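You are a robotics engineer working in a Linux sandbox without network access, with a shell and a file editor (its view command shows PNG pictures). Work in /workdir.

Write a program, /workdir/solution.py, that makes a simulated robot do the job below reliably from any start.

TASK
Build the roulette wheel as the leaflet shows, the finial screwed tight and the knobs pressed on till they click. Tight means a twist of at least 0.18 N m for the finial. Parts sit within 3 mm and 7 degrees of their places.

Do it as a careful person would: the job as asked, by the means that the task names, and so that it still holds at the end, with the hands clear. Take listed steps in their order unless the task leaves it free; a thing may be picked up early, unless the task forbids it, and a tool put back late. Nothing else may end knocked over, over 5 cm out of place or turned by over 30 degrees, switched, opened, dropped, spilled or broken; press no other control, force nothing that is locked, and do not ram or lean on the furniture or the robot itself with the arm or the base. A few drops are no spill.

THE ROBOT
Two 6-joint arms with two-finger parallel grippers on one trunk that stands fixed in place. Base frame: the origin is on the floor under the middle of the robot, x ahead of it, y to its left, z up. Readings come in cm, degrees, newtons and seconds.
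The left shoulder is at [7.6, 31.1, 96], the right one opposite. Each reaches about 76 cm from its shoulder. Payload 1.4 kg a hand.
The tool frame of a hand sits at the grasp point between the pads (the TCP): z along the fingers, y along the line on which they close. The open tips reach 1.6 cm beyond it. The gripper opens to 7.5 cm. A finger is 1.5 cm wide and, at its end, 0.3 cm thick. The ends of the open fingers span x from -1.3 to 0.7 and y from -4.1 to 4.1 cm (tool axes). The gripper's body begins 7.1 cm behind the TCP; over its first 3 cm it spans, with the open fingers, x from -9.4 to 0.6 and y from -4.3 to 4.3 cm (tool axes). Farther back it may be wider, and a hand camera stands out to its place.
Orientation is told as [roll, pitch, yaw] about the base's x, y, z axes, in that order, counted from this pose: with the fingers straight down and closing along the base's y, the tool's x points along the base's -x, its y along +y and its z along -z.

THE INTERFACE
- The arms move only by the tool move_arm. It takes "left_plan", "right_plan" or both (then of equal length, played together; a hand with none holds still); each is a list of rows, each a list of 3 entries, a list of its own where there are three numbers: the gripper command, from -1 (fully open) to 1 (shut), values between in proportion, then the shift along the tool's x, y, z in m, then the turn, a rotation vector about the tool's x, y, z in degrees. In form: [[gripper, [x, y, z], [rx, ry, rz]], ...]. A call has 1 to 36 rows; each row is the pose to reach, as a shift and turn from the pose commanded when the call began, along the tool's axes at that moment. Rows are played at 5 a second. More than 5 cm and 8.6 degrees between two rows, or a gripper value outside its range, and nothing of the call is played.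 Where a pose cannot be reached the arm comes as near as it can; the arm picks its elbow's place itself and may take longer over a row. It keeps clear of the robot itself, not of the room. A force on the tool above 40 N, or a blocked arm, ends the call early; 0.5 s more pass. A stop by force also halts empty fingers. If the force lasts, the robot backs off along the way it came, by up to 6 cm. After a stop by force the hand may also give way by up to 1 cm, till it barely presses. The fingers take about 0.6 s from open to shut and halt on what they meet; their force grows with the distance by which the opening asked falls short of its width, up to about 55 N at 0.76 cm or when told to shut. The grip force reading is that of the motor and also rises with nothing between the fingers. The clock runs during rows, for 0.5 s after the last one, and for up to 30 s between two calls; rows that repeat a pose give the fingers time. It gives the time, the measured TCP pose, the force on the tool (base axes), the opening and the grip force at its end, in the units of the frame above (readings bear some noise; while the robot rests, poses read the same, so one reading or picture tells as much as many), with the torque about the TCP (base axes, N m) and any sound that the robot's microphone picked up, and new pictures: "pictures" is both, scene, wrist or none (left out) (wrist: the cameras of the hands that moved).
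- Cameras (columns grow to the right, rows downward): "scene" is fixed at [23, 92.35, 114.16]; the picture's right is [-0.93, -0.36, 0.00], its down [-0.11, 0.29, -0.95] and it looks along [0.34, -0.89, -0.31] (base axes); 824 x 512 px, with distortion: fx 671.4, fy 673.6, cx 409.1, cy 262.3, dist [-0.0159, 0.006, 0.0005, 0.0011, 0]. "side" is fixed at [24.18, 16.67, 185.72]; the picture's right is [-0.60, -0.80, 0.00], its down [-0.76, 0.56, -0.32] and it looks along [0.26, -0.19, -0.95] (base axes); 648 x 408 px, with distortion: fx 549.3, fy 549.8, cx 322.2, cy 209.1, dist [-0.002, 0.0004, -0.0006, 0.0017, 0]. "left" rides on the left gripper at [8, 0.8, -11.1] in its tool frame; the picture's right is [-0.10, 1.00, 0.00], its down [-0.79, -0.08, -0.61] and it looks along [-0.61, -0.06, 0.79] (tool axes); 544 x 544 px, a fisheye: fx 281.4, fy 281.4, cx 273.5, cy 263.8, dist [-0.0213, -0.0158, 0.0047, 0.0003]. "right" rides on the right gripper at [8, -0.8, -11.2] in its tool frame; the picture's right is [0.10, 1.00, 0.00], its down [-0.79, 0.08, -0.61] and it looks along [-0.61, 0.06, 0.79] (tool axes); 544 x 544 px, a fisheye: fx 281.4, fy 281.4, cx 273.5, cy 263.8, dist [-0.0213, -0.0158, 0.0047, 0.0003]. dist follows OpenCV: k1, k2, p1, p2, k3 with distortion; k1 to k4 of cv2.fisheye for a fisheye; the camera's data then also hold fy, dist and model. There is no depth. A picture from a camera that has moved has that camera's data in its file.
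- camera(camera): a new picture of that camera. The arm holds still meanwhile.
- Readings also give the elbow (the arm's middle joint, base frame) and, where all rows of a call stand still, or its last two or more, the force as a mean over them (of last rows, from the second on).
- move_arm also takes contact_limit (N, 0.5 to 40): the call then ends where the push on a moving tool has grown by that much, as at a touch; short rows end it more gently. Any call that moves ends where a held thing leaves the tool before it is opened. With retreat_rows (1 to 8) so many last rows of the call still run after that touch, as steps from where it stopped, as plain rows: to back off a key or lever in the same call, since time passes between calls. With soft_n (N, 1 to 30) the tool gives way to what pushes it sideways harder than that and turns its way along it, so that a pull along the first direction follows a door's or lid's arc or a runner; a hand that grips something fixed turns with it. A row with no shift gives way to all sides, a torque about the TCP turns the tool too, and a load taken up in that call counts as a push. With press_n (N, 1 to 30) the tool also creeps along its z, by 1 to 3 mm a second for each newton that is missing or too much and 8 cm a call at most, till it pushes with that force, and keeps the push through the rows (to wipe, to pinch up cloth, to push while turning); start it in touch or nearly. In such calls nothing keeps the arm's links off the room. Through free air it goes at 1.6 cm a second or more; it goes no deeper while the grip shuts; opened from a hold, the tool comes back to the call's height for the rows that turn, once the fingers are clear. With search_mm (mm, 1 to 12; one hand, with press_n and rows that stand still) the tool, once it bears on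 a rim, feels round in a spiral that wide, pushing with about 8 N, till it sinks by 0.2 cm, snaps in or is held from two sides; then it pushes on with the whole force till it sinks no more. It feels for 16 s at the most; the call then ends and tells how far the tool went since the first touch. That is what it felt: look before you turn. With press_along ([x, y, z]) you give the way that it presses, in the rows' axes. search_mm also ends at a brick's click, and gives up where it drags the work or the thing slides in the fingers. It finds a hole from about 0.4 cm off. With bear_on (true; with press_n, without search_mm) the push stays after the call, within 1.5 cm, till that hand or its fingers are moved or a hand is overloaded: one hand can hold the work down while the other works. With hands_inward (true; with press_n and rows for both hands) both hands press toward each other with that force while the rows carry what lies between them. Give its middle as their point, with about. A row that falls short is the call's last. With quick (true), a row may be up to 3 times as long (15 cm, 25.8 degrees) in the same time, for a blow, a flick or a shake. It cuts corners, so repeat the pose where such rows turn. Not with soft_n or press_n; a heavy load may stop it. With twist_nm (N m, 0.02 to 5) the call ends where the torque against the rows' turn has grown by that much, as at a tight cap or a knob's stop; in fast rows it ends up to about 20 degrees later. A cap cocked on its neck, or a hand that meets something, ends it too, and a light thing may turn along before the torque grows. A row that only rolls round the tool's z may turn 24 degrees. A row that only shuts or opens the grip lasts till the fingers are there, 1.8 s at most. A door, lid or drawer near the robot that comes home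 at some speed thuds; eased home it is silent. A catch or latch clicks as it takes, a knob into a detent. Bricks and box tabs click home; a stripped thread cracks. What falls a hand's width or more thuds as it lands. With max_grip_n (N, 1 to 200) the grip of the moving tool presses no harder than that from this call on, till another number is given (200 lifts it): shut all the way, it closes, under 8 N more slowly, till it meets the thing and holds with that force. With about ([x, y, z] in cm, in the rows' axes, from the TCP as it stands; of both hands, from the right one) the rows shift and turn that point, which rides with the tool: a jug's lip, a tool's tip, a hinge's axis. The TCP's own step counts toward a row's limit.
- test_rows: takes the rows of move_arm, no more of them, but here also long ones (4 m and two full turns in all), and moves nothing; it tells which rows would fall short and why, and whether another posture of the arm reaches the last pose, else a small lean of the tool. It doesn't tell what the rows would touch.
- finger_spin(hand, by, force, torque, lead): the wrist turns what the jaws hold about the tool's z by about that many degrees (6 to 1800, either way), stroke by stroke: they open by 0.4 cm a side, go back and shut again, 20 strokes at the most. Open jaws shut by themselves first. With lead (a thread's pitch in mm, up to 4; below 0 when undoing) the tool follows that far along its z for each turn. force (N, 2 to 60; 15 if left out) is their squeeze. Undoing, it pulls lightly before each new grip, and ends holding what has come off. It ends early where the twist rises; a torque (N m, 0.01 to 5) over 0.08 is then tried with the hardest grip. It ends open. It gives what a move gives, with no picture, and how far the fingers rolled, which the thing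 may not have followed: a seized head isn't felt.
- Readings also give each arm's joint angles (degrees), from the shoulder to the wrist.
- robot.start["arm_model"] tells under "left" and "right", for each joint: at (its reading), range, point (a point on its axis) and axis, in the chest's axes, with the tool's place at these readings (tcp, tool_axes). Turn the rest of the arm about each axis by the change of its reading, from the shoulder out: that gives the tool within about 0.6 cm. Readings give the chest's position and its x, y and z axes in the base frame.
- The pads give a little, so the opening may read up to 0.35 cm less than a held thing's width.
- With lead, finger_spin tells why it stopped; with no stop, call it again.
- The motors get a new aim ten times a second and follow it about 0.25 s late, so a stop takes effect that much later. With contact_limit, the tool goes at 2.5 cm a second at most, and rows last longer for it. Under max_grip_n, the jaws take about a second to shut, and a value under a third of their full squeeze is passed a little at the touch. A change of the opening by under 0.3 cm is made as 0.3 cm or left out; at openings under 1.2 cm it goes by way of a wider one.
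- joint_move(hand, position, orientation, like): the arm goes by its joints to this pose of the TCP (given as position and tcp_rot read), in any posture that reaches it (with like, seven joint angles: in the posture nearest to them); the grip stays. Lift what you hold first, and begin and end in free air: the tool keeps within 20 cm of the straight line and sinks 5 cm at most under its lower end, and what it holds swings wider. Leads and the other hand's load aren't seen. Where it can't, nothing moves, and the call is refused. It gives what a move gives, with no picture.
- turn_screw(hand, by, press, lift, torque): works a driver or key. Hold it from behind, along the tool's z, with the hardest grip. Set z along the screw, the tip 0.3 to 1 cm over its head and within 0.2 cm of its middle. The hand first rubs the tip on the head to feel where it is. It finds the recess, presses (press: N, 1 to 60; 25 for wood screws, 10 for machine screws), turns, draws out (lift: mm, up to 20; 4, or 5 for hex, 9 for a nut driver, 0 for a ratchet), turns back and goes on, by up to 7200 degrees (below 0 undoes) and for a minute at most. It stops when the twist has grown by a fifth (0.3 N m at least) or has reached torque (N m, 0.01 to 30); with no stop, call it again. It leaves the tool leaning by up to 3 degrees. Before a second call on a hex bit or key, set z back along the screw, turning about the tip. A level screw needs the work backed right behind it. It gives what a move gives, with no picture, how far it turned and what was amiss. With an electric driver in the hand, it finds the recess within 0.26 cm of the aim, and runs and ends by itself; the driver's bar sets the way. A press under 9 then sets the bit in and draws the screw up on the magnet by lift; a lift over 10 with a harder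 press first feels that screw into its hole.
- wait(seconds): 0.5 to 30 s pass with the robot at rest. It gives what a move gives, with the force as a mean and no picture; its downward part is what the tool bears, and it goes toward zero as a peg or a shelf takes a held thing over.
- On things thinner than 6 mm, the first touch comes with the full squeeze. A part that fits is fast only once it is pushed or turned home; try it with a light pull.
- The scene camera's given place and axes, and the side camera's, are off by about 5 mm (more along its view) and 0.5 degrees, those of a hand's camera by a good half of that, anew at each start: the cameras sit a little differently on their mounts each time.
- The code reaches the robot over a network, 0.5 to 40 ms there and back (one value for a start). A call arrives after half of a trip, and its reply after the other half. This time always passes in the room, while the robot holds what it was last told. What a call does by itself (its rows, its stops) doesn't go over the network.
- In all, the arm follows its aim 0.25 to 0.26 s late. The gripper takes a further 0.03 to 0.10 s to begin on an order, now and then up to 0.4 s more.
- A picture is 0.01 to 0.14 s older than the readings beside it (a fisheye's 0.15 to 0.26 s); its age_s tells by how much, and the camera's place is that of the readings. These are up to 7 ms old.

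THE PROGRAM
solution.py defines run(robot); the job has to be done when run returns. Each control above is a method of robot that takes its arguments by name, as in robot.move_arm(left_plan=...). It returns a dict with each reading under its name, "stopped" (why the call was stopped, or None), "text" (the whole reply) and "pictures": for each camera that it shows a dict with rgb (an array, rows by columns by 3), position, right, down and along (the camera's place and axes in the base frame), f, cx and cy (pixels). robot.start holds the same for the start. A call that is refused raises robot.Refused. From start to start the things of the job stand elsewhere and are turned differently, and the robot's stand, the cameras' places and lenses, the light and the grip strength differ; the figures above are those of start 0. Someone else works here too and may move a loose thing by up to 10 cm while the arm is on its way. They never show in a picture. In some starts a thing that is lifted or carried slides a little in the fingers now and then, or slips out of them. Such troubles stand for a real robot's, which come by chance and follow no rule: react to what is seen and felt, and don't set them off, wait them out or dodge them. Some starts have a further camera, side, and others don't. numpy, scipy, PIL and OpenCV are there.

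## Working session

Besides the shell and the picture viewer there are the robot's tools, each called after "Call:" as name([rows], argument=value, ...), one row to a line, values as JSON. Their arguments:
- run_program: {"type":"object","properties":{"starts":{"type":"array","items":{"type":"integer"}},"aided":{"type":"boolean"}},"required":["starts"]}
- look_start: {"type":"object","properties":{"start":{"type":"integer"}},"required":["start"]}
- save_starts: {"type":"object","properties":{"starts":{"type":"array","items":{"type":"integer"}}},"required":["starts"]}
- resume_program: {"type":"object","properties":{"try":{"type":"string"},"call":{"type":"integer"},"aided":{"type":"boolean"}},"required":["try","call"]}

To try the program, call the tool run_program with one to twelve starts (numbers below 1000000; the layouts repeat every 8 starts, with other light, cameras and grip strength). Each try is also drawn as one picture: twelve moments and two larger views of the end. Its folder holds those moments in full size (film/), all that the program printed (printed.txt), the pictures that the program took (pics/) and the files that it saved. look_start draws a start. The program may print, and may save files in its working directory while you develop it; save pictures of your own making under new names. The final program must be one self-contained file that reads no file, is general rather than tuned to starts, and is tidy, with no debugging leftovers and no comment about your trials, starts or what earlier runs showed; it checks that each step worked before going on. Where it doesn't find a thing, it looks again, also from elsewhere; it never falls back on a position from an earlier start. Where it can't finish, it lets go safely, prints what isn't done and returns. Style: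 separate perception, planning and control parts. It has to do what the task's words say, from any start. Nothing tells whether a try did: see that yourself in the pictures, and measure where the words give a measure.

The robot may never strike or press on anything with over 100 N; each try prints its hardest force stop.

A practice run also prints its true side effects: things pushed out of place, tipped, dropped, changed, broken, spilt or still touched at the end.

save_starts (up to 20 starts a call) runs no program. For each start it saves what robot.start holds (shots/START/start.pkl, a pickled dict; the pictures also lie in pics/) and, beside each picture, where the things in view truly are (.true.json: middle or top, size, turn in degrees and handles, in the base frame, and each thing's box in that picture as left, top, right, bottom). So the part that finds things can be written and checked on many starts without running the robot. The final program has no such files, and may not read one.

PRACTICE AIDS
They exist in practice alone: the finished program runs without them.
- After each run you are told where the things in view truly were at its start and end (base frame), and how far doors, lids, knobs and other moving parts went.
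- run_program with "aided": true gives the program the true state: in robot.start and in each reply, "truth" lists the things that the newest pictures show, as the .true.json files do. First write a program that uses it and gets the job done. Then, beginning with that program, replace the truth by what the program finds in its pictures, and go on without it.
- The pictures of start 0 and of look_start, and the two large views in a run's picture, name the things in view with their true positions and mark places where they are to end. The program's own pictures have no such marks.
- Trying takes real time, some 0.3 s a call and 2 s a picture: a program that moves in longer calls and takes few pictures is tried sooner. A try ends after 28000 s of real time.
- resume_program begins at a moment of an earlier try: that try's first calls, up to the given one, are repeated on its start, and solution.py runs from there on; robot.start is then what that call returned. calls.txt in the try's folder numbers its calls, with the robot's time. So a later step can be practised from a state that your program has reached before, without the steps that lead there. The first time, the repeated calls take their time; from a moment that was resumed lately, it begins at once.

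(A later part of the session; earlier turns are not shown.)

```bash
cd /workdir; cat src/30_vision* src/35_cal*
```

```text
# ======================================================================================
# Perception
# ======================================================================================

class View:
    """A picture of a hand's fisheye camera; pose is where that camera is believed to be."""

    ORIENTATIONS = 8

    def __init__(self, picture, pose):
        self.rgb, self.pose = picture["rgb"], pose
        self.focal = np.array([picture["f"], picture.get("fy", picture["f"])])
        self.centre = np.array([picture["cx"], picture["cy"]])
        self.lens = np.array(picture["dist"], float)
        self.hand, self.blockers, self.cloth = None, [], None

    @property
    def eye(self):
        return self.pose[:3, 3]

    def _bend(self, angle):
        square = np.minimum(angle * angle, 2.5)
        return 1 + square * (self.lens[0] + square * (self.lens[1] + square * (self.lens[2] + square * self.lens[3])))

    def project(self, points):
        local = localise(self.pose, points)
        across = np.hypot(local[..., 0], local[..., 1]) + 1e-12
        angle = np.arctan2(across, local[..., 2])
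        return local[..., :2] * (angle * self._bend(angle) / across)[..., None] * self.focal + self.centre

    def rays(self, pixels):
        offset = (np.asarray(pixels, float) - self.centre) / self.focal
        bent = np.linalg.norm(offset, axis=-1) + 1e-12
        angle = bent
        for _ in range(6):
            angle = bent / self._bend(angle)
        local = np.concatenate([offset * (np.sin(angle) / bent)[..., None], np.cos(angle)[..., None]], axis=-1)
        return local @ self.pose[:3, :3].T

    def on_level(self, pixels, height):
        rays = self.rays(pixels)
        return self.eye + rays * ((height - self.eye[2]) / np.minimum(rays[..., 2], -0.02))[..., None]

    def shows(self, points, blockers=()):
        """Which points lie in the picture, above the hand's body and behind no blocker."""
        pixels = self.project(points)
        offset = pixels - self.centre
        seen = (np.linalg.norm(offset, axis=1) < 1.02 * self.focal[0]) & (offset[:, 1] < 0.3 * self.focal[1])
        seen &= (pixels > 4).all(axis=1) & (pixels[:, 0] < self.rgb.shape[1] - 5)
        for shape, pose, margin in itertools.chain(self.blockers, blockers):
            if seen.any():
                seen[seen] = ~shape.cuts(localise(pose, points[seen]), localise(pose, self.eye), margin)
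        return seen

    @cached_property
    def tones(self):
        """Lightness, redness and yellowness, each relative to the brightness round about."""
        smooth = cv2.GaussianBlur(self.rgb.astype(np.float32), (0, 0), 0.6)
        mix = np.float32([[1 / 3, 1 / 3, 1 / 3], [1.5, -1.5, 0], [0.75, 0.75, -1.5]])
        return cv2.transform(smooth, mix), cv2.GaussianBlur(smooth.mean(axis=2), (0, 0), 3) + 12

    @cached_property
    def edge_maps(self):
        """For each orientation, how surely an edge with that normal passes by each pixel."""
        tones, level = self.tones
        across, down = (cv2.Sobel(tones, cv2.CV_32F, *order, scale=1 / 8) / level[..., None]
                        for order in ((1, 0), (0, 1)))
        uneven, skew = (across ** 2 - down ** 2).sum(axis=2), 2 * (across * down).sum(axis=2)
        uneven, skew = (cv2.GaussianBlur(part, (0, 0), 0.7) for part in (uneven, skew))
        size = np.hypot(uneven, skew) + 1e-9
        strength = size / (size + 0.05 ** 2)
        strength *= np.sqrt(size / cv2.dilate(size, np.ones((5, 5), np.uint8)))
        angles = np.arange(self.ORIENTATIONS) * 2 * math.pi / self.ORIENTATIONS
        return np.float32([strength * np.maximum((uneven * math.cos(a) + skew * math.sin(a)) / size, 0) ** 3
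                           for a in angles])

    @cached_property
    def hues(self):
        """Red and blue relative to green, and green itself, all as logarithms."""
        logs = np.log(cv2.GaussianBlur(self.rgb.astype(np.float32), (0, 0), 0.9) + 8)
        return cv2.transform(logs, np.float32([[1, -1, 0], [0, -1, 1], [0, 1, 0]]))

    @cached_property
    def oddness(self):
        """From 0 to 1, how unlike the table top round about each pixel is."""
        coarse = cv2.resize(self.hues, None, fx=0.25, fy=0.25, interpolation=cv2.INTER_AREA)
        usual = np.float32([*self.cloth, 0])
        for _ in range(4):
            like = np.exp(-np.square(coarse[..., :2] - usual[:2]).sum(axis=2, keepdims=True) / 0.012) + 1e-12
            usual = (like * coarse).sum(axis=(0, 1)) / like.sum()
            usual[:2] = np.clip(usual[:2], self.cloth - 0.08, self.cloth + 0.08)
        like = np.exp(-np.square(coarse[..., :2] - usual[:2]).sum(axis=2) / 0.025)
        local = cv2.GaussianBlur(like[..., None] * coarse, (0, 0), 5) + 0.02 * usual
        local /= cv2.GaussianBlur(like, (0, 0), 5)[..., None] + 0.02
        local[..., :2] = np.clip(local[..., :2], usual[:2] - 0.07, usual[:2] + 0.07)
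        change = self.hues - cv2.resize(local, self.hues.shape[1::-1])
        far = np.square(change[..., :2] / 0.13).sum(axis=2) + np.square(np.maximum(change[..., 2], 0) / 0.35)
        return far ** 2 / (1 + far ** 2)

    def crossings(self, pixels, normals, steps, reach):
        """The offsets and strengths of the four strongest edges along each normal."""
        pace = 0.5 if reach < 6 else 1.0
        offsets = np.arange(-reach - 1, reach + 1.01, pace)
        line = pixels[:, None] + normals[:, None] * offsets[:, None]
        sideways = 1.2 * normals[:, None, ::-1] * (-1, 1)
        tones, level = self.tones
        profile = sum(sample(tones, line + k * sideways) for k in (-1, 0, 1)) / 3
        slope = (profile[:, 2:] - profile[:, :-2]) / (2 * pace)
        strength = np.linalg.norm(slope, axis=2) * ((slope * steps[:, None]).sum(axis=2) >= 0)
        before, peak, after = strength[:, :-2], strength[:, 1:-1], strength[:, 2:]
        places = offsets[2:-2] + pace * 0.5 * (before - after) / np.minimum(before - 2 * peak + after, -1e-9)
        peak = peak * ((peak > before) & (peak >= after)) / sample(level, line[:, 2:-2])
        best = np.argsort(-peak, axis=1)[:, :4]
        return np.take_along_axis(places, best, 1), np.take_along_axis(peak, best, 1)


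def sample(image, pixels, blend=cv2.INTER_CUBIC):
    pixels = pixels.astype(np.float32)
    return cv2.remap(image, pixels[..., 0], pixels[..., 1], blend, borderMode=cv2.BORDER_REPLICATE)


class Outline:
    """The edges of a shape at a pose as they would show in a view."""

    def __init__(self, view, shape, pose, blockers=()):
        spacing = 3.0 * length(view.eye - pose[:3, 3]) / view.focal[0]
        rows = shape.edges(localise(pose, view.eye), spacing)
        points = carry(pose, rows[:, :3])
        seen = view.shows(points, blockers)
        self.share = seen.mean()
        self.view, self.pose, self.rows, self.points = view, pose, rows[seen], points[seen]
        self.pixels = view.project(self.points)
        tangents = unit(view.project(self.points + 0.01 * self.rows[:, 3:6] @ pose[:3, :3].T) - self.pixels)
        self.normals = tangents[:, ::-1] * (-1, 1)

    def __len__(self):
        return len(self.points)

    def slopes(self):
        """How each pixel moves with a nudge of the pose: an array of points x 2 x 6."""
        by_shift = np.stack([self.view.project(self.points + 1e-3 * axis) - self.pixels for axis in np.eye(3)], 2) * 1e3
        lever = (self.points - self.pose[:3, 3])[:, None]
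        return np.concatenate([by_shift, np.cross(lever, by_shift)], axis=2)

    def best_shift(self, reach):
        """The shift in the picture at which the outline lies best on edges, and how well."""
        maps = self.view.edge_maps
        count, rows, columns = maps.shape
        kinds = np.round(np.arctan2(self.normals[:, 1], self.normals[:, 0]) / math.pi * count).astype(int) % count
        total = np.zeros((2 * reach + 1,) * 2, np.float32)
        for kind, (u, v) in zip(kinds, np.round(self.pixels).astype(int) - reach):
            patch = maps[kind, max(v, 0):v + len(total), max(u, 0):u + len(total)]
            top, left = max(-v, 0), max(-u, 0)
            total[top:top + patch.shape[0], left:left + patch.shape[1]] += patch
        total = cv2.GaussianBlur(total, (0, 0), 0.8) / len(self)
        offsets = np.arange(-reach, reach + 1)
        total *= 1 - 0.1 * (offsets ** 2 + offsets[:, None] ** 2) / reach ** 2
        v, u = np.unravel_index(total.argmax(), total.shape)
        return np.array([u - reach, v - reach], float), float(total[v, u])


@dataclass
class Match:
    """A shape fitted to a picture. score is the share of its visible edges that were found."""
    pose: np.ndarray
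    score: float = 0.0
    share: float = 0.0
    information: np.ndarray = field(default_factory=lambda: np.zeros((6, 6)))
    outline: Outline = None
    weights: np.ndarray = None
    errors: np.ndarray = None


def search(view, shape, pose, doubt, blockers=(), yaws=(0.0,)):
    """Slides and turns the outline over the picture, as far as the doubt allows."""
    best = Match(pose)
    for yaw in yaws:
        outline = Outline(view, shape, nudged(pose, [0, 0, 0, 0, 0, yaw]), blockers)
        if len(outline) < 8:
            continue
        slope = outline.slopes().mean(axis=0)[:, :3]
        blur = slope @ doubt[:3, :3] @ slope.T
        shift, score = outline.best_shift(int(np.clip(2.5 * math.sqrt(np.linalg.eigvalsh(blur)[1]), 3, 70)))
        if score > best.score:
            best = Match(shifted(outline.pose, doubt[:3, :3] @ slope.T @ np.linalg.solve(blur, shift)), score)
    return best


def refine(view, shape, pose, doubt, blockers=(), expected=None, reaches=(5, 3, 2)):
    """Draws the outline onto the nearest edges; the doubt is about the expected pose."""
    expected = pose if expected is None else expected
    prior = np.linalg.inv(doubt)
    for reach in reaches:
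        outline = Outline(view, shape, pose, blockers)
        if len(outline) < 8:
            return Match(pose)
        slopes = np.einsum("nk,nkj->nj", outline.normals, outline.slopes())
        offsets, strengths = view.crossings(outline.pixels, outline.normals, outline.rows[:, 6:], reach)
        trust = strengths ** 2.5 / (strengths ** 2 + 0.05 ** 2) / np.sqrt(strengths.max(axis=1, keepdims=True) + 1e-9)
        pull, step = prior @ step_between(pose, expected), np.zeros(6)
        for width in np.geomspace(0.5 * reach, max(0.6, 0.2 * reach), 8):
            errors = offsets - (slopes @ step)[:, None]
            weights = trust * np.exp(-0.5 * (errors / width) ** 2)
            weights /= weights.sum(axis=1, keepdims=True) + 0.15
            weighted = slopes.T * (0.6 / width ** 2)
            information = (weighted * weights.sum(axis=1)) @ slopes
            step = np.linalg.solve(information + prior, weighted @ (weights * offsets).sum(axis=1) + pull)
        pose = nudged(pose, step)
    found = weights.sum(axis=1)
    errors = (weights * offsets).sum(axis=1) / (found + 1e-9)
    return Match(pose, float(found.mean() / 0.87), outline.share, information, outline, found, errors)


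def locate(view, shape, expected, doubt, blockers=(), yaws=(0.0,)):
    rough = search(view, shape, expected, doubt, blockers, yaws)
    return refine(view, shape, rough.pose, doubt, blockers, expected) if rough.score else rough
# ---- where the hands truly are -------------------------------------------------------

class ArmModel:
    """Turns an arm's readings into the true pose of its hand and camera, and back."""

    # Joint offsets, joint gains, sag of three joints, three link lengths, tool shift, base shift.
    DEVIATIONS = np.concatenate([[3 * DEG] * 6, [0.007] * 6, [0.6 * DEG] * 3, [0.008] * 3, [0.1] * 3, [0.2] * 3])

    def __init__(self, base, mount, lens):
        self.base, self.mount, self.lens = base, mount, lens
        self.errors = np.zeros(len(self.DEVIATIONS))
        self.cloth = None

    def hand(self, joints, errors=None):
        offsets, gains, sag, stretch, tool, base = np.split(self.errors if errors is None else errors,
                                                            (6, 12, 15, 18, 21))
        true = joints + offsets + gains * joints
        true[1:4] += sag * (math.sin(joints[1]), math.cos(joints[1] + joints[2]), math.cos(joints[1:4].sum()))
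        *points, axes = arm_points(self.base + base, true)
        return frame(points[-1] + stretch @ np.diff(points, axis=0) + axes @ (HAND_OFFSET + tool), axes)

    def joints(self, pose):
        """The readings at which the hand is truly at a pose; None if it is out of reach."""
        wanted = joints = joints_for(self.base, pose)
        for _ in range(3):
            reached = None if joints is None else joints_for(self.base, self.hand(joints))
            if reached is None:
                return None
            joints = joints + wanted - reached
        return joints

    def strain(self, joints, force, point):
        """The give of the joints when the hand pushes on a point with a force in N."""
        pose = self.hand(joints)
        slopes = np.array([step_between(pose, self.hand(joints + 1e-5 * axis)) for axis in np.eye(6)]) * 1e5
        return slopes @ np.r_[force, np.cross(point - pose[:3, 3], force)] / 100 / STIFFNESS

    def strength(self, pose, point):
        """How hard the hand can press down on a point before the robot takes the arm for blocked."""
        joints = self.joints(pose)
        aim = self.hand(joints + self.strain(joints, -10 * UP, point))
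        return 10 * MOST_GIVE / length(aim[:3, 3] - pose[:3, 3])

    def sight_fingers(self, shots):
        """Finds the camera's true place on the hand from pictures of the fingers."""
        doubt = spread(0.35, 0.35, 0.25 * DEG, 0.25 * DEG)
        prior = np.linalg.inv(doubt)
        matches = [locate(View(shot.picture, self.mount), FingerLines(shot.gap), np.eye(4), doubt) for shot in shots]
        matches = [match for match in matches if match.score > 0.55]
        if not matches:
            raise Trouble("a hand camera does not show its fingers")
        steps = np.array([step_between(np.eye(4), match.pose) for match in matches])
        usual = np.argsort(np.linalg.norm(steps - np.median(steps, axis=0), axis=1))[:max(1, len(steps) * 4 // 5)]
        total = prior + sum(matches[k].information for k in usual)
        step = np.linalg.solve(total, sum((matches[k].information + prior) @ steps[k] for k in usual))
        self.mount = inverse(nudged(np.eye(4), step)) @ self.mount


@dataclass
class Shot:
    """A picture with the readings beside it."""
    model: ArmModel
    picture: dict
    joints: np.ndarray
    gap: float
    load: tuple = None

    def view(self, past_load=True):
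        """The picture at the camera's true pose; what the hand holds may count as hiding what is behind it."""
        hand = self.model.hand(self.joints)
        view = View(self.picture, hand @ self.model.mount)
        view.hand, view.blockers = hand, [(fingers(self.gap), hand, 0.08), (PLATE, np.eye(4), 1.2)]
        if self.load and past_load:
            view.blockers.append((self.load[0], hand @ self.load[1], 0.08))
        view.cloth = self.model.cloth
        return view


class Sighting:
    """The bowl as one shot shows it, relative to the hand."""

    NOISE = spread(0.06, 0.04, 0.12 * DEG, 0.16 * DEG)

    def __init__(self, shot, view, match):
        self.model, self.joints = shot.model, shot.joints
        self.hand_in_bowl = inverse(match.pose) @ view.hand
        to_hand = np.eye(6)
        to_hand[:3, 3:] = np.cross(np.eye(3), view.hand[:3, 3] - match.pose[:3, 3]).T
        own = np.linalg.inv(match.information / 5 + np.linalg.inv(spread(3, 3, 0.2, 0.2)))
        self.weight = np.linalg.inv(np.linalg.cholesky(to_hand @ own @ to_hand.T + self.NOISE))
        self.bowl = match.pose


@dataclass
class Calibration:
    errors: dict
    bowls: list
    misfits: list
    cost: float


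def calibrate(sightings, stands):
    """Fits the arms' errors so that the bowl stands still and level.

    stands numbers, for each sighting, the place where the bowl then stood. Gives the errors
    of each arm, the bowl's pose at each stand, and how badly each sighting fits.
    """
    models = list(dict.fromkeys(sighting.model for sighting in sightings))
    size, deviations = len(ArmModel.DEVIATIONS), ArmModel.DEVIATIONS
    first = [sightings[stands.index(stand)].bowl for stand in range(max(stands) + 1)]
    values = np.concatenate([model.errors / deviations for model in models]
                            + [[*bowl[:2, 3], yaw_of(bowl)] for bowl in first] + [[first[0][2, 3]]])
    free = size * len(models)
    prior = np.where(np.arange(len(values)) < free, 1.0, 1e-6)

    def misfit(sighting, own):
        hand = sighting.model.hand(sighting.joints, own[:size] * deviations)
        x, y, yaw, height = own[size:]
        seen = yaw_of(sighting.bowl)
        bowl = upright((x, y, height), seen + wrapped(yaw - seen, 90 * DEG))
        return sighting.weight @ step_between(hand, bowl @ sighting.hand_in_bowl)

    for attempt in range(4):
        normal, pull, misfits = np.diag(prior), -prior * values * (prior == 1), []
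        for sighting, stand in zip(sightings, stands):
            used = np.r_[size * models.index(sighting.model) + np.arange(size), free + 3 * stand + np.arange(3), -1]
            errors = misfit(sighting, values[used])
            slopes = np.array([misfit(sighting, values[used] + 1e-4 * axis) - errors for axis in np.eye(len(used))]) * 1e4
            weight = 1 / (1 + errors @ errors / 25) if attempt else 1
            normal[np.ix_(used, used)] += weight * slopes @ slopes.T
            pull[used] -= weight * slopes @ errors
            misfits.append(length(errors))
        values = values + np.linalg.solve(normal, pull)
    bowls = [upright((x, y, values[-1]), yaw) for x, y, yaw in values[free:-1].reshape(-1, 3)]
    errors = {model: values[size * k:size * (k + 1)] * deviations for k, model in enumerate(models)}
    cost = values[:free] @ values[:free] + 25 * np.log1p(np.square(misfits) / 25).sum()
    return Calibration(errors, bowls, misfits, cost)


def calibrate_allowing_a_move(sightings):
    """As calibrate; if the sightings disagree, the bowl may have been moved between two of them."""
    count = len(sightings)
    still = calibrate(sightings, [0] * count)
    if max(still.misfits) < 6:
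        return still
    moved = [calibrate(sightings, [0] * first + [1] * (count - first)) for first in range(1, count)]
    return min([still] + moved, key=lambda result: result.cost + 20 * len(result.bowls))


# ---- finding the bowl ----------------------------------------------------------------

def spot_bowl(view):
    """Seeks the bowl's light ring anywhere in a view, at any depth; gives its rough pose."""
    half, pace = 150, 0.012
    steps = np.arange(-half, half + 1) * pace
    rays = np.dstack([*np.meshgrid(steps, steps), -np.ones((len(steps),) * 2)])
    points = view.eye + 30 * rays
    seen = view.shows(points[::3, ::3].reshape(-1, 3)).reshape(points[::3, ::3].shape[:2]).astype(np.uint8)
    seen = cv2.erode(cv2.resize(seen, rays.shape[:2]), np.ones((5, 5), np.uint8))
    tones, level = (sample(image, view.project(points), cv2.INTER_LINEAR) for image in view.tones)
    warmth = cv2.GaussianBlur((tones[..., 0] + 0.7 * tones[..., 2]) / (level + 10), (0, 0), 1)
    slopes = [cv2.Sobel(warmth, cv2.CV_32F, *order, scale=1 / 8) for order in ((1, 0), (0, 1))]
    slopes = [part * seen / (np.hypot(*slopes) + 0.04) for part in slopes]
    best = (0.0, None)
    for depth in np.geomspace(17, 48, 28):
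        inner, outer = 9.37 / (depth + 0.45) / pace, 12.66 / depth / pace
        x, y = np.meshgrid(*[np.arange(-int(outer) - 3, int(outer) + 4, dtype=np.float32)] * 2)
        radius = np.hypot(x, y) + 1e-6
        rings = (np.exp(-(radius - inner) ** 2 / 3) / inner - np.exp(-(radius - outer) ** 2 / 3) / outer) / (38 * radius)
        score = sum(cv2.filter2D(part, -1, (rings * axis).astype(np.float32), borderType=cv2.BORDER_CONSTANT)
                    for part, axis in zip(slopes, (x, y)))
        at = np.unravel_index(score.argmax(), score.shape)
        if score[at] > best[0]:
            best = (score[at], upright(view.eye + depth * rays[at] - 4.03 * UP))
    return best


def fit_bowl(view, filled, expected, doubt, blockers=(), yaw_known=True):
    """Fits the bowl by its rings first and then by its slots, of which some may be filled."""
    slots, whole = bowl_shapes(filled)
    rough = search(view, BOWL, expected, doubt, blockers)
    pose = refine(view, BOWL, rough.pose, doubt, blockers, expected, (10, 5, 3)).pose
    turns = np.arange(-6, 7, 1.5) if yaw_known else np.arange(-45, 45, 1.5)
    outlines = [Outline(view, slots, pose @ upright((0, 0, 0), turn * DEG), blockers) for turn in turns]
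    pose = max(outlines, key=lambda outline: outline.best_shift(2)[1] if len(outline) else 0).pose
    return refine(view, whole, pose, doubt, blockers, reaches=(4, 2.5, 2))


def sight_bowl(shot, expected=None, filled=()):
    """The bowl in a shot, near where it is expected or else anywhere; None if it does not show well."""
    view, doubt = shot.view(), spread(1.5, 1.5, 4 * DEG, 0.5)
    yaw = 0.0 if expected is None else yaw_of(expected)
    for pose in [expected, None][expected is None:]:
        pose = spot_bowl(view)[1] if pose is None else pose
        if pose is not None:
            match = fit_bowl(view, filled, upright(pose[:3, 3], yaw), doubt, yaw_known=False)
            near = length(view.eye - match.pose[:3, 3]) < 60
            if match.score > 0.75 and match.share > 0.3 and near and tilt_of(match.pose) < 11 * DEG:
                return Sighting(shot, view, match)
    return None
```

```bash
cd /workdir; cat src/37_* src/39_* src/50_*
```

```text
# ---- what lies on the table ----------------------------------------------------------

def cloth_colour(views, bowl):
    """The hue of the table top, taken from round the bowl."""
    ring = carry(bowl, np.vstack([ring_edge(radius, 0, 1)[:, :3] for radius in (17, 19, 21)]))
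    hues = np.vstack([sample(view.hues, view.project(ring)[None])[0][view.shows(ring, [(BOWL, bowl, 1.0)]), :2]
                      for view in views])
    some = hues[::1 + len(hues) // 600]
    near = np.linalg.norm(hues[:, None] - some, axis=2) < 0.08
    return hues[near[:, near.sum(axis=0).argmax()]].mean(axis=0)


def silhouette(view, shape, pose):
    """The mask of a shape in a view, and the pixel of the mask's corner."""
    lumps = [view.project(carry(pose, lump)) for lump in shape.lumps]
    corner = np.floor(np.min([lump.min(axis=0) for lump in lumps], axis=0)).astype(int)
    size = np.ceil(np.max([lump.max(axis=0) for lump in lumps], axis=0)).astype(int) - corner + 1

    def hull(pixels):
        points = cv2.convexHull(np.round((pixels - corner + 0.25) * 32).astype(np.int32))
        return cv2.fillConvexPoly(np.zeros(size[::-1] * 2, np.uint8), points, 1, shift=4)

    mask = np.max([hull(lump) for lump in lumps], axis=0)
    if shape.bore:
        mask -= np.min([mask] + [hull(view.project(carry(pose, end))) for end in shape.bore], axis=0)
    return cv2.resize(mask.astype(np.float32), size, interpolation=cv2.INTER_AREA), corner


def cover(view, shape, pose, play=0.0):
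    """Lays a silhouette, with some play, on what is not table.

    Gives the area in cm2 that this explains, less the table it would hide, and its share of the silhouette.
    """
    mask, corner = silhouette(view, shape, pose)
    scale = view.focal[0] / length(view.eye - pose[:3, 3])
    reach = round(play * scale)
    size = np.add(mask.shape[::-1], 2 * reach)
    patch = cv2.getRectSubPix(view.oddness.astype(np.float32), size, corner - reach + (size - 1) / 2)
    gain = float(cv2.matchTemplate(2 * patch - 1, mask, cv2.TM_CCORR).max())
    return gain / scale ** 2, gain / mask.sum()


class TableMap:
    """The table from above, as most views agree on it."""

    PACE, CORNER, SIZE = 0.25, np.array([14.0, -84.0]), (304, 672)

    def __init__(self, views, height, blockers):
        self.views, self.height = views, height
        self.points = self.place(np.dstack(np.meshgrid(*map(np.arange, self.SIZE))))
        layers = np.array([self._layer(view, blockers) for view in views])
        count = np.isfinite(layers).sum(axis=0)
        self.seen = count > 0
        self.odd = np.take_along_axis(np.sort(layers, axis=0), (0.4 * count).astype(int)[None], 0)[0]
        self.odd[~self.seen] = 0.5
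        self.bare = self.odd < 0.4
        wide = cv2.morphologyEx(self.bare.astype(np.uint8), cv2.MORPH_OPEN, disc(2.5 / self.PACE))
        _, labels, stats, _ = cv2.connectedComponentsWithStats(wide)
        areas = stats[1:, cv2.CC_STAT_AREA]
        top = np.zeros_like(wide)
        if len(areas):
            large = np.isin(labels, 1 + np.flatnonzero(areas > 0.15 * areas.max())).astype(np.uint8)
            cv2.fillConvexPoly(top, cv2.convexHull(cv2.findNonZero(large)), 1)
        self.top = top > 0

    def place(self, cells):
        level = self.CORNER + self.PACE * np.asarray(cells)
        return np.concatenate([level, np.full_like(level[..., :1], self.height)], axis=-1)

    def _layer(self, view, blockers):
        points = self.points + 0.5 * UP
        coarse = points[2::4, 2::4]
        seen = np.linalg.norm(coarse - view.eye, axis=2) < 62
        seen[seen] = view.shows(coarse[seen], blockers)
        seen = cv2.resize(seen.astype(np.uint8), self.SIZE, interpolation=cv2.INTER_NEAREST) > 0
        return np.where(seen, sample(view.oddness, view.project(points), cv2.INTER_LINEAR), np.inf)

    def under(self, shape, pose, margin):
        """The cells below a shape."""
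        mask = np.zeros(self.SIZE[::-1], np.uint8)
        for lump in shape.lumps:
            cells = (carry(pose, lump)[:, :2] - self.CORNER) / self.PACE
            cv2.fillConvexPoly(mask, cv2.convexHull(np.round(cells).astype(np.int32)), 1)
        return cv2.dilate(mask, disc(margin / self.PACE)) > 0

    def best_fit(self, shape, yaws, taken):
        """Where the footprint of a large shape fits best; gives the pose and how well, up to 1."""
        signs = np.where(taken, 0, 2 * self.odd - 1).astype(np.float32)
        middle, half = self.points[100, 100], round((shape.extent + 3) / self.PACE)
        best = (None, -np.inf)
        for yaw in yaws:
            inner, edge, outer = (self.under(shape, upright(middle, yaw), margin)[100 - half:101 + half, 100 - half:101 + half]
                                  for margin in (0, 0.5, 1.75))
            kernel = inner / inner.sum() - (outer & ~edge) / (outer & ~edge).sum()
            fit = np.where(self.top, cv2.filter2D(signs, -1, kernel.astype(np.float32)) / 2, -1)
            at = np.unravel_index(fit.argmax(), fit.shape)
            if fit[at] > best[1]:
                best = (upright(self.points[at], yaw), float(fit[at]))
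        return best

    def spots(self, taken):
        """The middles of small patches that have bare table round them, the most marked first."""
        known = self.seen & ~taken
        marked = cv2.GaussianBlur(np.where(known, self.odd, 0).astype(np.float32), (0, 0), 0.6 / self.PACE)
        ring = disc(3.5 / self.PACE) - np.pad(disc(2.5 / self.PACE), round(1 / self.PACE))
        bare, total = (cv2.filter2D(cells.astype(np.float32), -1, ring) for cells in (known & self.bare, known))
        peaks = (marked >= cv2.dilate(marked, disc(1.3 / self.PACE))) & (marked > 0.3) & (bare > 0.55 * total + 10)
        peaks &= (cv2.dilate(self.top.astype(np.uint8), disc(1 / self.PACE)) > 0) & (self.points[..., 0] > 15.4)
        return self.points[peaks][np.argsort(-marked[peaks])]

    def screens(self, taken, centre):
        """Large things other than the parts, such as the leaflet, as tall shapes that lean away from a centre."""
        odd = cv2.morphologyEx((self.top & ~self.bare & ~taken).astype(np.uint8), cv2.MORPH_OPEN, disc(3 / self.PACE))
        count, labels = cv2.connectedComponents(odd)
        found = []
        for label in range(1, count):
            if (self.seen & (labels == label)).sum() * self.PACE ** 2 > 40:
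                foot = self.place(cv2.convexHull(cv2.findNonZero((labels == label).astype(np.uint8)))[:, 0])
                middle = foot.mean(axis=0)
                lean = 7 * direction(heading(middle - centre)) + 26 * UP
                found.append(Thing(Kind("screen", Shape([Convex(np.vstack([foot, foot + lean]) - middle)])), frame(middle)))
        return found

    def carries(self, points):
        """Which points lie over the table top."""
        cells = np.round((points[..., :2] - self.CORNER) / self.PACE).astype(int)
        inside = np.clip(cells, 0, np.subtract(self.SIZE, 1))
        return self.top[inside[..., 1], inside[..., 0]] & (cells == inside).all(axis=-1)


def disc(radius):
    return cv2.getStructuringElement(cv2.MORPH_ELLIPSE, (2 * round(radius) + 1,) * 2)


def as_blockers(things, margin=0.2):
    return [(thing.kind.shape, thing.pose, margin) for thing in things]


def best_views(views, point, blockers, count):
    """The nearest views that show all round a point."""
    round_about = point + np.array([[1.5, 0, 0], [-1.5, 0, 0], [0, 1.5, 0], [0, -1.5, 0], [0, 0, 3]])
    clear = [view for view in views if view.shows(round_about, blockers).sum() >= 4]
    return sorted(clear, key=lambda view: length(view.eye - point))[:count]


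def placed(kind, pose, views, blockers):
    """A thing near an upright pose, placed as the views that show it best agree."""
    doubt = spread(0.5, 0.15, 0.3 * DEG, 3 * DEG)
    matches = [locate(view, kind.shape, pose, doubt, blockers) for view in best_views(views, pose[:3, 3], blockers, 4)]
    steps = [step_between(pose, match.pose) for match in matches if match.score > 0.7]
    step = np.median(steps, axis=0) if steps else np.zeros(6)
    return Thing(kind, upright(pose[:3, 3] + step[:3] * (1, 1, 0), yaw_of(pose) + step[5]))


def find_things(table, wheel, wanted):
    """What stands on the mapped table besides the wheel: the tray, the wanted kinds of parts, and screens."""
    found = []

    def taken():
        return np.any([table.under(thing.kind.shape, thing.pose, 0.8) for thing in wheel[:1] + found], axis=0)

    for kind, yaws in ((A_ROTOR, [0]), (A_TRAY, range(0, 180, 6)), (A_CROSS, range(0, 90, 6))):
        if kind in wanted or kind is A_TRAY:
            pose, fit = table.best_fit(kind.shape, np.multiply(yaws, DEG), taken())
            note("large", kind.name, fit, pose[:2, 3])
            if fit > 0.62:
                found.append(placed(kind, pose, table.views, as_blockers(wheel + found)))
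    found += table.screens(taken(), wheel[0].point)
    blockers, small = as_blockers(wheel + found), [kind for kind in wanted if kind in SMALL_KINDS]
    spots, fits, sure = [], [], []
    for spot in table.spots(taken()):
        views = best_views(table.views, spot, blockers, 4)
        if views and all(length(spot - other) > 2.2 for other in spots):
            gains, shares = np.array([np.mean([cover(view, shape, upright(spot), 0.8) for view in views], axis=0)
                                      for shape in [kind.shape for kind in SMALL_KINDS] + [OVERSIZE]]).T
            note("spot", spot[:2], len(views), gains, shares)
            if shares[gains.argmax()] > 0.35 and shares[-1] < 0.45:
                spots.append(spot)
                sure.append(len(views) > 1)
                fits.append([max(gains[k], 0) / gains.max() + 0.5 * shares[k] + 0.25 * min(len(views), 3)
                             for k in map(SMALL_KINDS.index, small)])
    named = dict(zip(*linear_sum_assignment(np.reshape(fits, (len(spots), len(small))), maximize=True)))
    return found + [placed(small[named[k]], upright(spot), table.views, blockers) if k in named
                    else Thing(A_STRANGER, upright(spot)) for k, spot in enumerate(spots) if k in named or sure[k]]
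# ---- what is known, and keeping track of it ------------------------------------------

class Missing(Trouble):
    """A thing is not where it was believed to be."""

    def __init__(self, thing, *shots):
        super().__init__(f"the {thing.kind.name} is not to be found")
        self.thing, self.shots = thing, list(shots)


class World:
    """The table and the things on it. The wheel is the bowl with all that has been fitted to it."""

    def __init__(self):
        self.height, self.table = -np.inf, None
        self.bowl, self.things = None, []
        self.finial_tight = False

    @property
    def wheel(self):
        return [thing for thing in self.things if thing.root is self.bowl]

    def fitted(self, kind):
        return [thing for thing in self.wheel if thing.kind is kind]

    def loose(self, kind):
        return [thing for thing in self.things if thing.kind is kind and thing.root is not self.bowl]

    def still_to_fit(self):
        return [kind for kind in LEAFLET_ORDER for _ in range(len(kind.seats) - len(self.fitted(kind)))]

    def is_filled(self, kind, seat):
        return any(apart(seat, thing.place) < 1 for thing in self.fitted(kind))

    def open_seats(self, kind):
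        return [Thing(kind, seat, self.fitted(kind.base)[0]) for seat in kind.seats if not self.is_filled(kind, seat)]

    def filled(self, kind):
        """The numbers of the seats that have got a part of a kind."""
        return tuple(k for k, seat in enumerate(kind.seats) if self.is_filled(kind, seat))

    def blockers(self, thing):
        """The shapes that may hide a thing."""
        near = [other for other in self.things if other is not thing
                and length(other.point - thing.point) < other.kind.shape.extent + thing.kind.shape.extent + 8]
        if thing is self.bowl:
            near = [other for other in near if other.kind is not A_DEFLECTOR]
        return [(other.kind.shape, other.pose, -0.05 if other is thing.on else 0.03) for other in near]

    def take_stock(self, shots):
        """Maps the table anew and lists what stands on it beside the wheel."""
        wheel, wanted = self.wheel, self.still_to_fit()
        self.table = TableMap([shot.view() for shot in shots], self.height, as_blockers(wheel, 0.5))
        found = find_things(self.table, wheel, wanted)
        trays = [thing for thing in found if thing.kind is A_TRAY and A_DEFLECTOR in wanted]
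        self.things = wheel + found + [Thing(A_DEFLECTOR, hole, tray) for tray in trays for hole in TRAY_HOLES]
        note("stock", [(thing.kind.name[:3], *thing.point[:2].round(1).tolist()) for thing in found])

    def check_tray(self, view, wanted):
        """If more deflectors are listed than can be left, strikes off those, but for one, that a view does not show."""
        listed = self.loose(A_DEFLECTOR)
        for part in listed if len(listed) > self.still_to_fit().count(A_DEFLECTOR) else ():
            match = locate(view, DEFLECTOR, part.pose, spread(0.2, 0.15, 0.6 * DEG, 3 * DEG), self.blockers(part))
            note("hole", match.score, match.share)
            if part is not wanted and part.on is wanted.on and match.share > 0.7 and match.score < 0.55:
                self.things.remove(part)


class Tracker:
    """The pose of a thing, made surer by every view in which it is found."""

    DRIFT = spread(0.03, 0.03, 0.1 * DEG, 0.1 * DEG)

    def __init__(self, world, thing, doubt, pose=None):
        self.world, self.thing, self.doubt = world, thing, doubt
        self.pose = thing.pose if pose is None else pose
        self.sightings = 0

    def match(self, view, blockers, yaws):
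        if self.thing is self.world.bowl:
            return fit_bowl(view, self.world.filled(A_DEFLECTOR), self.pose, self.doubt, blockers)
        return locate(view, self.thing.kind.shape, self.pose, self.doubt, blockers, yaws)

    def update(self, view, yaws=(0.0,)):
        """Gives False if the thing should show in the view and does not; a faint match only bears out earlier ones."""
        blockers, self.doubt = self.world.blockers(self.thing), self.doubt + self.DRIFT
        if Outline(view, self.thing.kind.shape, self.pose, blockers).share < 0.15:
            note("hidden", self.thing.kind.name)
            return True
        match = self.match(view, blockers, yaws)
        note("see", self.thing.kind.name, match.score, match.share, step_between(self.pose, match.pose) / np.repeat([1, DEG], 3))
        if match.score < 0.7:
            return self.sightings > 0 and (match.score > 0.52 or match.share < 0.3)
        self.pose, self.doubt = match.pose, np.linalg.inv(np.linalg.inv(self.doubt) + match.information)
        self.sightings += 1
        return True


@dataclass
class Grip:
    """A part in a hand, gripped across some width. taken is its place in the hand at first, pose as last seen."""
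    kind: Kind
    width: float
    taken: np.ndarray
    pose: np.ndarray
    home: Thing
    setbacks: int = 0

    def update(self, view):
        """Looks for the part between the fingers, where it may have slid; gives False if it is not to be seen there."""
        expected, axes, shape = view.hand @ self.taken, view.hand[:3, :3], self.kind.shape
        if Outline(view, shape, expected).share < 0.15:
            return True
        firm = locate(view, shape, expected, spread_in(axes, [0.1, 0.1, 0.1, 1 * DEG, 2 * DEG, 1 * DEG]))
        note("held", firm.score, firm.share, step_between(self.taken, inverse(view.hand) @ firm.pose) / np.repeat([1, DEG], 3))
        doubt = spread_in(axes, [0.25, 0.05, 0.25, 1 * DEG, 5 * DEG, 1 * DEG]) + spread(0, 0.3, 0, 0)
        starts = [nudged(expected, np.r_[0, 0, 0, turn * DEG * axes[:, 1]]) for turn in (0, -10, 10)]
        slid = [locate(view, shape, start, doubt) for start in starts if firm.score < 0.87]
        match = max([firm] + [match for match, odds in zip(slid, (0.08, 0.14, 0.14)) if match.score > firm.score + odds],
                    key=lambda match: match.score)
        if match.score < 0.6:
            return False
        self.pose = inverse(view.hand) @ match.pose
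        if match is not firm or length(match.pose[:3, 3] - expected[:3, 3]) > 0.2:
            note("SLID", match.score, match.share, step_between(self.taken, self.pose) / np.repeat([1, DEG], 3))
            self.taken = self.pose
        return True
# ======================================================================================
# Planning
# ======================================================================================

def arc_between(base, start, end):
    """Poses from start to end round an arm's base; a load that is upright at both ends stays so."""
    def polar(pose):
        out = pose[:3, 3] - base
        swing = heading(out - pose[:3, :3] @ HAND_OFFSET)
        yaw = swing + wrapped(hand_yaw(pose) - swing)
        return np.array([heading(out), length(out[:2]), out[2], yaw]), rot_z(-yaw) @ pose[:3, :3]

    (first, first_axes), (last, last_axes) = polar(start), polar(end)
    tipping, change = rotation_vector(last_axes @ first_axes.T), last - first
    travel = length([change[0] * max(first[1], last[1]), change[1], change[2]])
    count = 1 + int(max(travel / 1.5, math.hypot(change[3], length(tipping)) / (6 * DEG)))
    poses = []
    for part in np.arange(1, count + 1) / count:
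        swing, out, up, yaw = first + part * change
        poses.append(frame(base + out * direction(swing) + up * UP, rot_z(yaw) @ rotation(part * tipping) @ first_axes))
    return poses


def line_between(start, end, pace=1.0, turn=5 * DEG):
    step = step_between(start, end)
    count = 1 + int(max(length(step[:3]) / pace, length(step[3:]) / turn))
    return [nudged(start, step * k / count) for k in range(1, count)] + [end]


def spiral(centre, first, last):
    """Level poses that go twice round a centre, from one radius to another, and come back to it."""
    radii = np.r_[first / 2, np.linspace(first, last, 26), last / 2, 0, 0]
    return [shifted(centre, radius * direction(k * 28 * DEG)) for k, radius in enumerate(radii)]


def body_balls(model, joints, gap):
    hand = hand_balls(round(gap, 1))
    return np.vstack([np.c_[carry(model.hand(joints), hand[:, :3]), hand[:, 3]], arm_balls(model.base, joints)])


def ball_gap(first, second):
    return (np.linalg.norm(first[:, None, :3] - second[:, :3], axis=2) - first[:, 3:] - second[:, 3]).min()


class Space:
    """What one arm has to keep clear of: the table, the things, the robot's plate and, on a route, the other arm.

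    It may come close to the things that go with the one that it works on, and touch those in without.
    """

    def __init__(self, world, arm, working_on=None, without=(), floor=0.0, margin=0.5):
        self.arm, self.model = arm, arm.model
        self.table = min(world.height, working_on.root.underside) if working_on else world.height
        self.floor = self.table + floor
        self.obstacles = [(thing.kind.shape, thing.pose, -0.08 if working_on and thing.root is working_on.root else margin)
                          for thing in world.things if thing not in without]
        self.other_arm = None

    def joints(self, pose, reserve=0.0):
        """The joint angles for a pose, if they keep a reserve from their limits."""
        joints = self.model.joints(pose)
        if joints is None or (joints < JOINT_LOW + reserve * np.array([1, 1, 3, 1, 1, 1])).any():
            return None
        return joints if (joints <= JOINT_HIGH - reserve).all() else None

    def rooms(self, pose, gap, grip=None, reserve=0.0):
        """The clearances, with the hand at a pose, from things, from the plate and from the floor that it keeps to."""
        joints = self.joints(pose, reserve)
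        if joints is None:
            return np.full(3, -np.inf)
        balls = body_balls(self.model, joints, gap)
        load = carry(pose @ grip.pose, grip.kind.shape.corners) if grip else np.zeros((0, 3))
        centres, radii = np.vstack([balls[:, :3], load]), np.r_[balls[:, 3], np.zeros(len(load))]
        lowest = (centres[:, 2] - radii).min()
        least = min(3.0, lowest - self.table)
        for shape, place, margin in self.obstacles:
            if length(place[:3, 3] - pose[:3, 3]) < shape.extent + 22:
                local = localise(place, centres)
                near = np.linalg.norm(local, axis=1) - radii < shape.extent + least + margin
                if near.any():
                    least = min(least, (shape.distance(local[near]) - radii[near]).min() - margin)
        if self.other_arm is not None:
            least = min(least, ball_gap(balls[balls[:, 3] > 0.3], self.other_arm) - 1)
        plate = min((PLATE.distance(centres) - radii).min(), plate_gap(tool_pose(self.model.base, joints)) - 0.5)
        return np.array([least, plate, lowest - self.floor])

    def room(self, pose, gap, grip=None, reserve=0.0):
        return self.rooms(pose, gap, grip, reserve).min()

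    def highest(self, pose, rise):
        """A pose raised by as much of a rise as the joints allow, kept off the plate and within the arm's stretch."""
        inward = direction(heading(self.model.base - pose[:3, 3]))
        for height in np.arange(rise, 0.5, -0.25):
            for shift in [*np.outer(np.arange(0, 1.2 * height, 0.2), AHEAD), 0.3 * height * inward]:
                moved = shifted(pose, height * UP + shift)
                joints = self.joints(moved, 1.5 * DEG)
                if joints is not None and plate_gap(tool_pose(self.model.base, joints)) > 0.5 + 0.1 * height:
                    return moved
        return raised(pose, min(rise, 0.5))

    def route(self, start, end, gap, grip=None):
        """A way that rises, swings over and comes down, high enough to pass over small things."""
        other = self.arm.other
        self.other_arm = body_balls(other.model, other.joints, other.gap)
        reserve = 0.0 if self.joints(start) is not None else -3 * DEG
        ends = [(start, np.nan_to_num(self.rooms(start, gap, grip, reserve), neginf=0)), (end, self.rooms(end, gap, grip))]
        if (ends[1][1] < (-0.6, -0.2, -np.inf)).any():
            raise Trouble("a place cannot be got at")

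        def free(path, wanted):
            """Near an end that is itself tight, a way may be about as tight."""
            return all((self.rooms(pose, gap, grip, reserve) >= np.min(
                [[wanted] * 3] + [rooms - 0.25 + 0.25 * apart(pose, tight) for tight, rooms in ends], axis=0)).all()
                for pose in path[::-1])

        def high(pose):
            return (pose @ grip.pose)[2, 3] > self.floor + 4.4 if grip else pose[2, 3] > self.floor + 8.5

        for wanted, any_height in ((1.5, apart(start, end) < 4), (1.5, True), (0.8, True), (0.3, True)):
            ups, downs = ([next((path for path in self.climbs(pose, rise)
                                 if (any_height or high(path[-1])) and free(path[1:], wanted)), None)
                           for rise in (0, 2, 4, 7, 11, 16)] for pose in (start, end))
            pairs = [(up, down) for up in ups for down in downs if up and down]
            for up, down in sorted(pairs, key=lambda pair: pair[0][-1][2, 3] + pair[1][-1][2, 3]):
                over = arc_between(self.model.base, up[-1], down[-1])
                if free(over[::5], wanted) and free(over, wanted):
                    return up[1:] + over + down[-2::-1]
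        raise Trouble("there is no free way for the arm")

    def climbs(self, pose, rise):
        """Ways up from a pose: straight, or drawing in or leaning out where the wrist has no more play."""
        if not rise:
            yield [pose]
            return
        out, first = direction(heading(pose[:3, 3] - self.model.base)), self.highest(pose, min(rise, 2))
        for shift, lean in ((0 * out, 0), (-3 * out, 0), (3 * out, 0), (3 * AHEAD, 0), (0 * out, 10), (-6 * out, 10), (0 * out, 22)):
            top = nudged(pose, np.r_[rise * UP + shift, lean * DEG * np.cross(out, UP)])
            yield [pose] + line_between(pose, first) + line_between(first, top)
```

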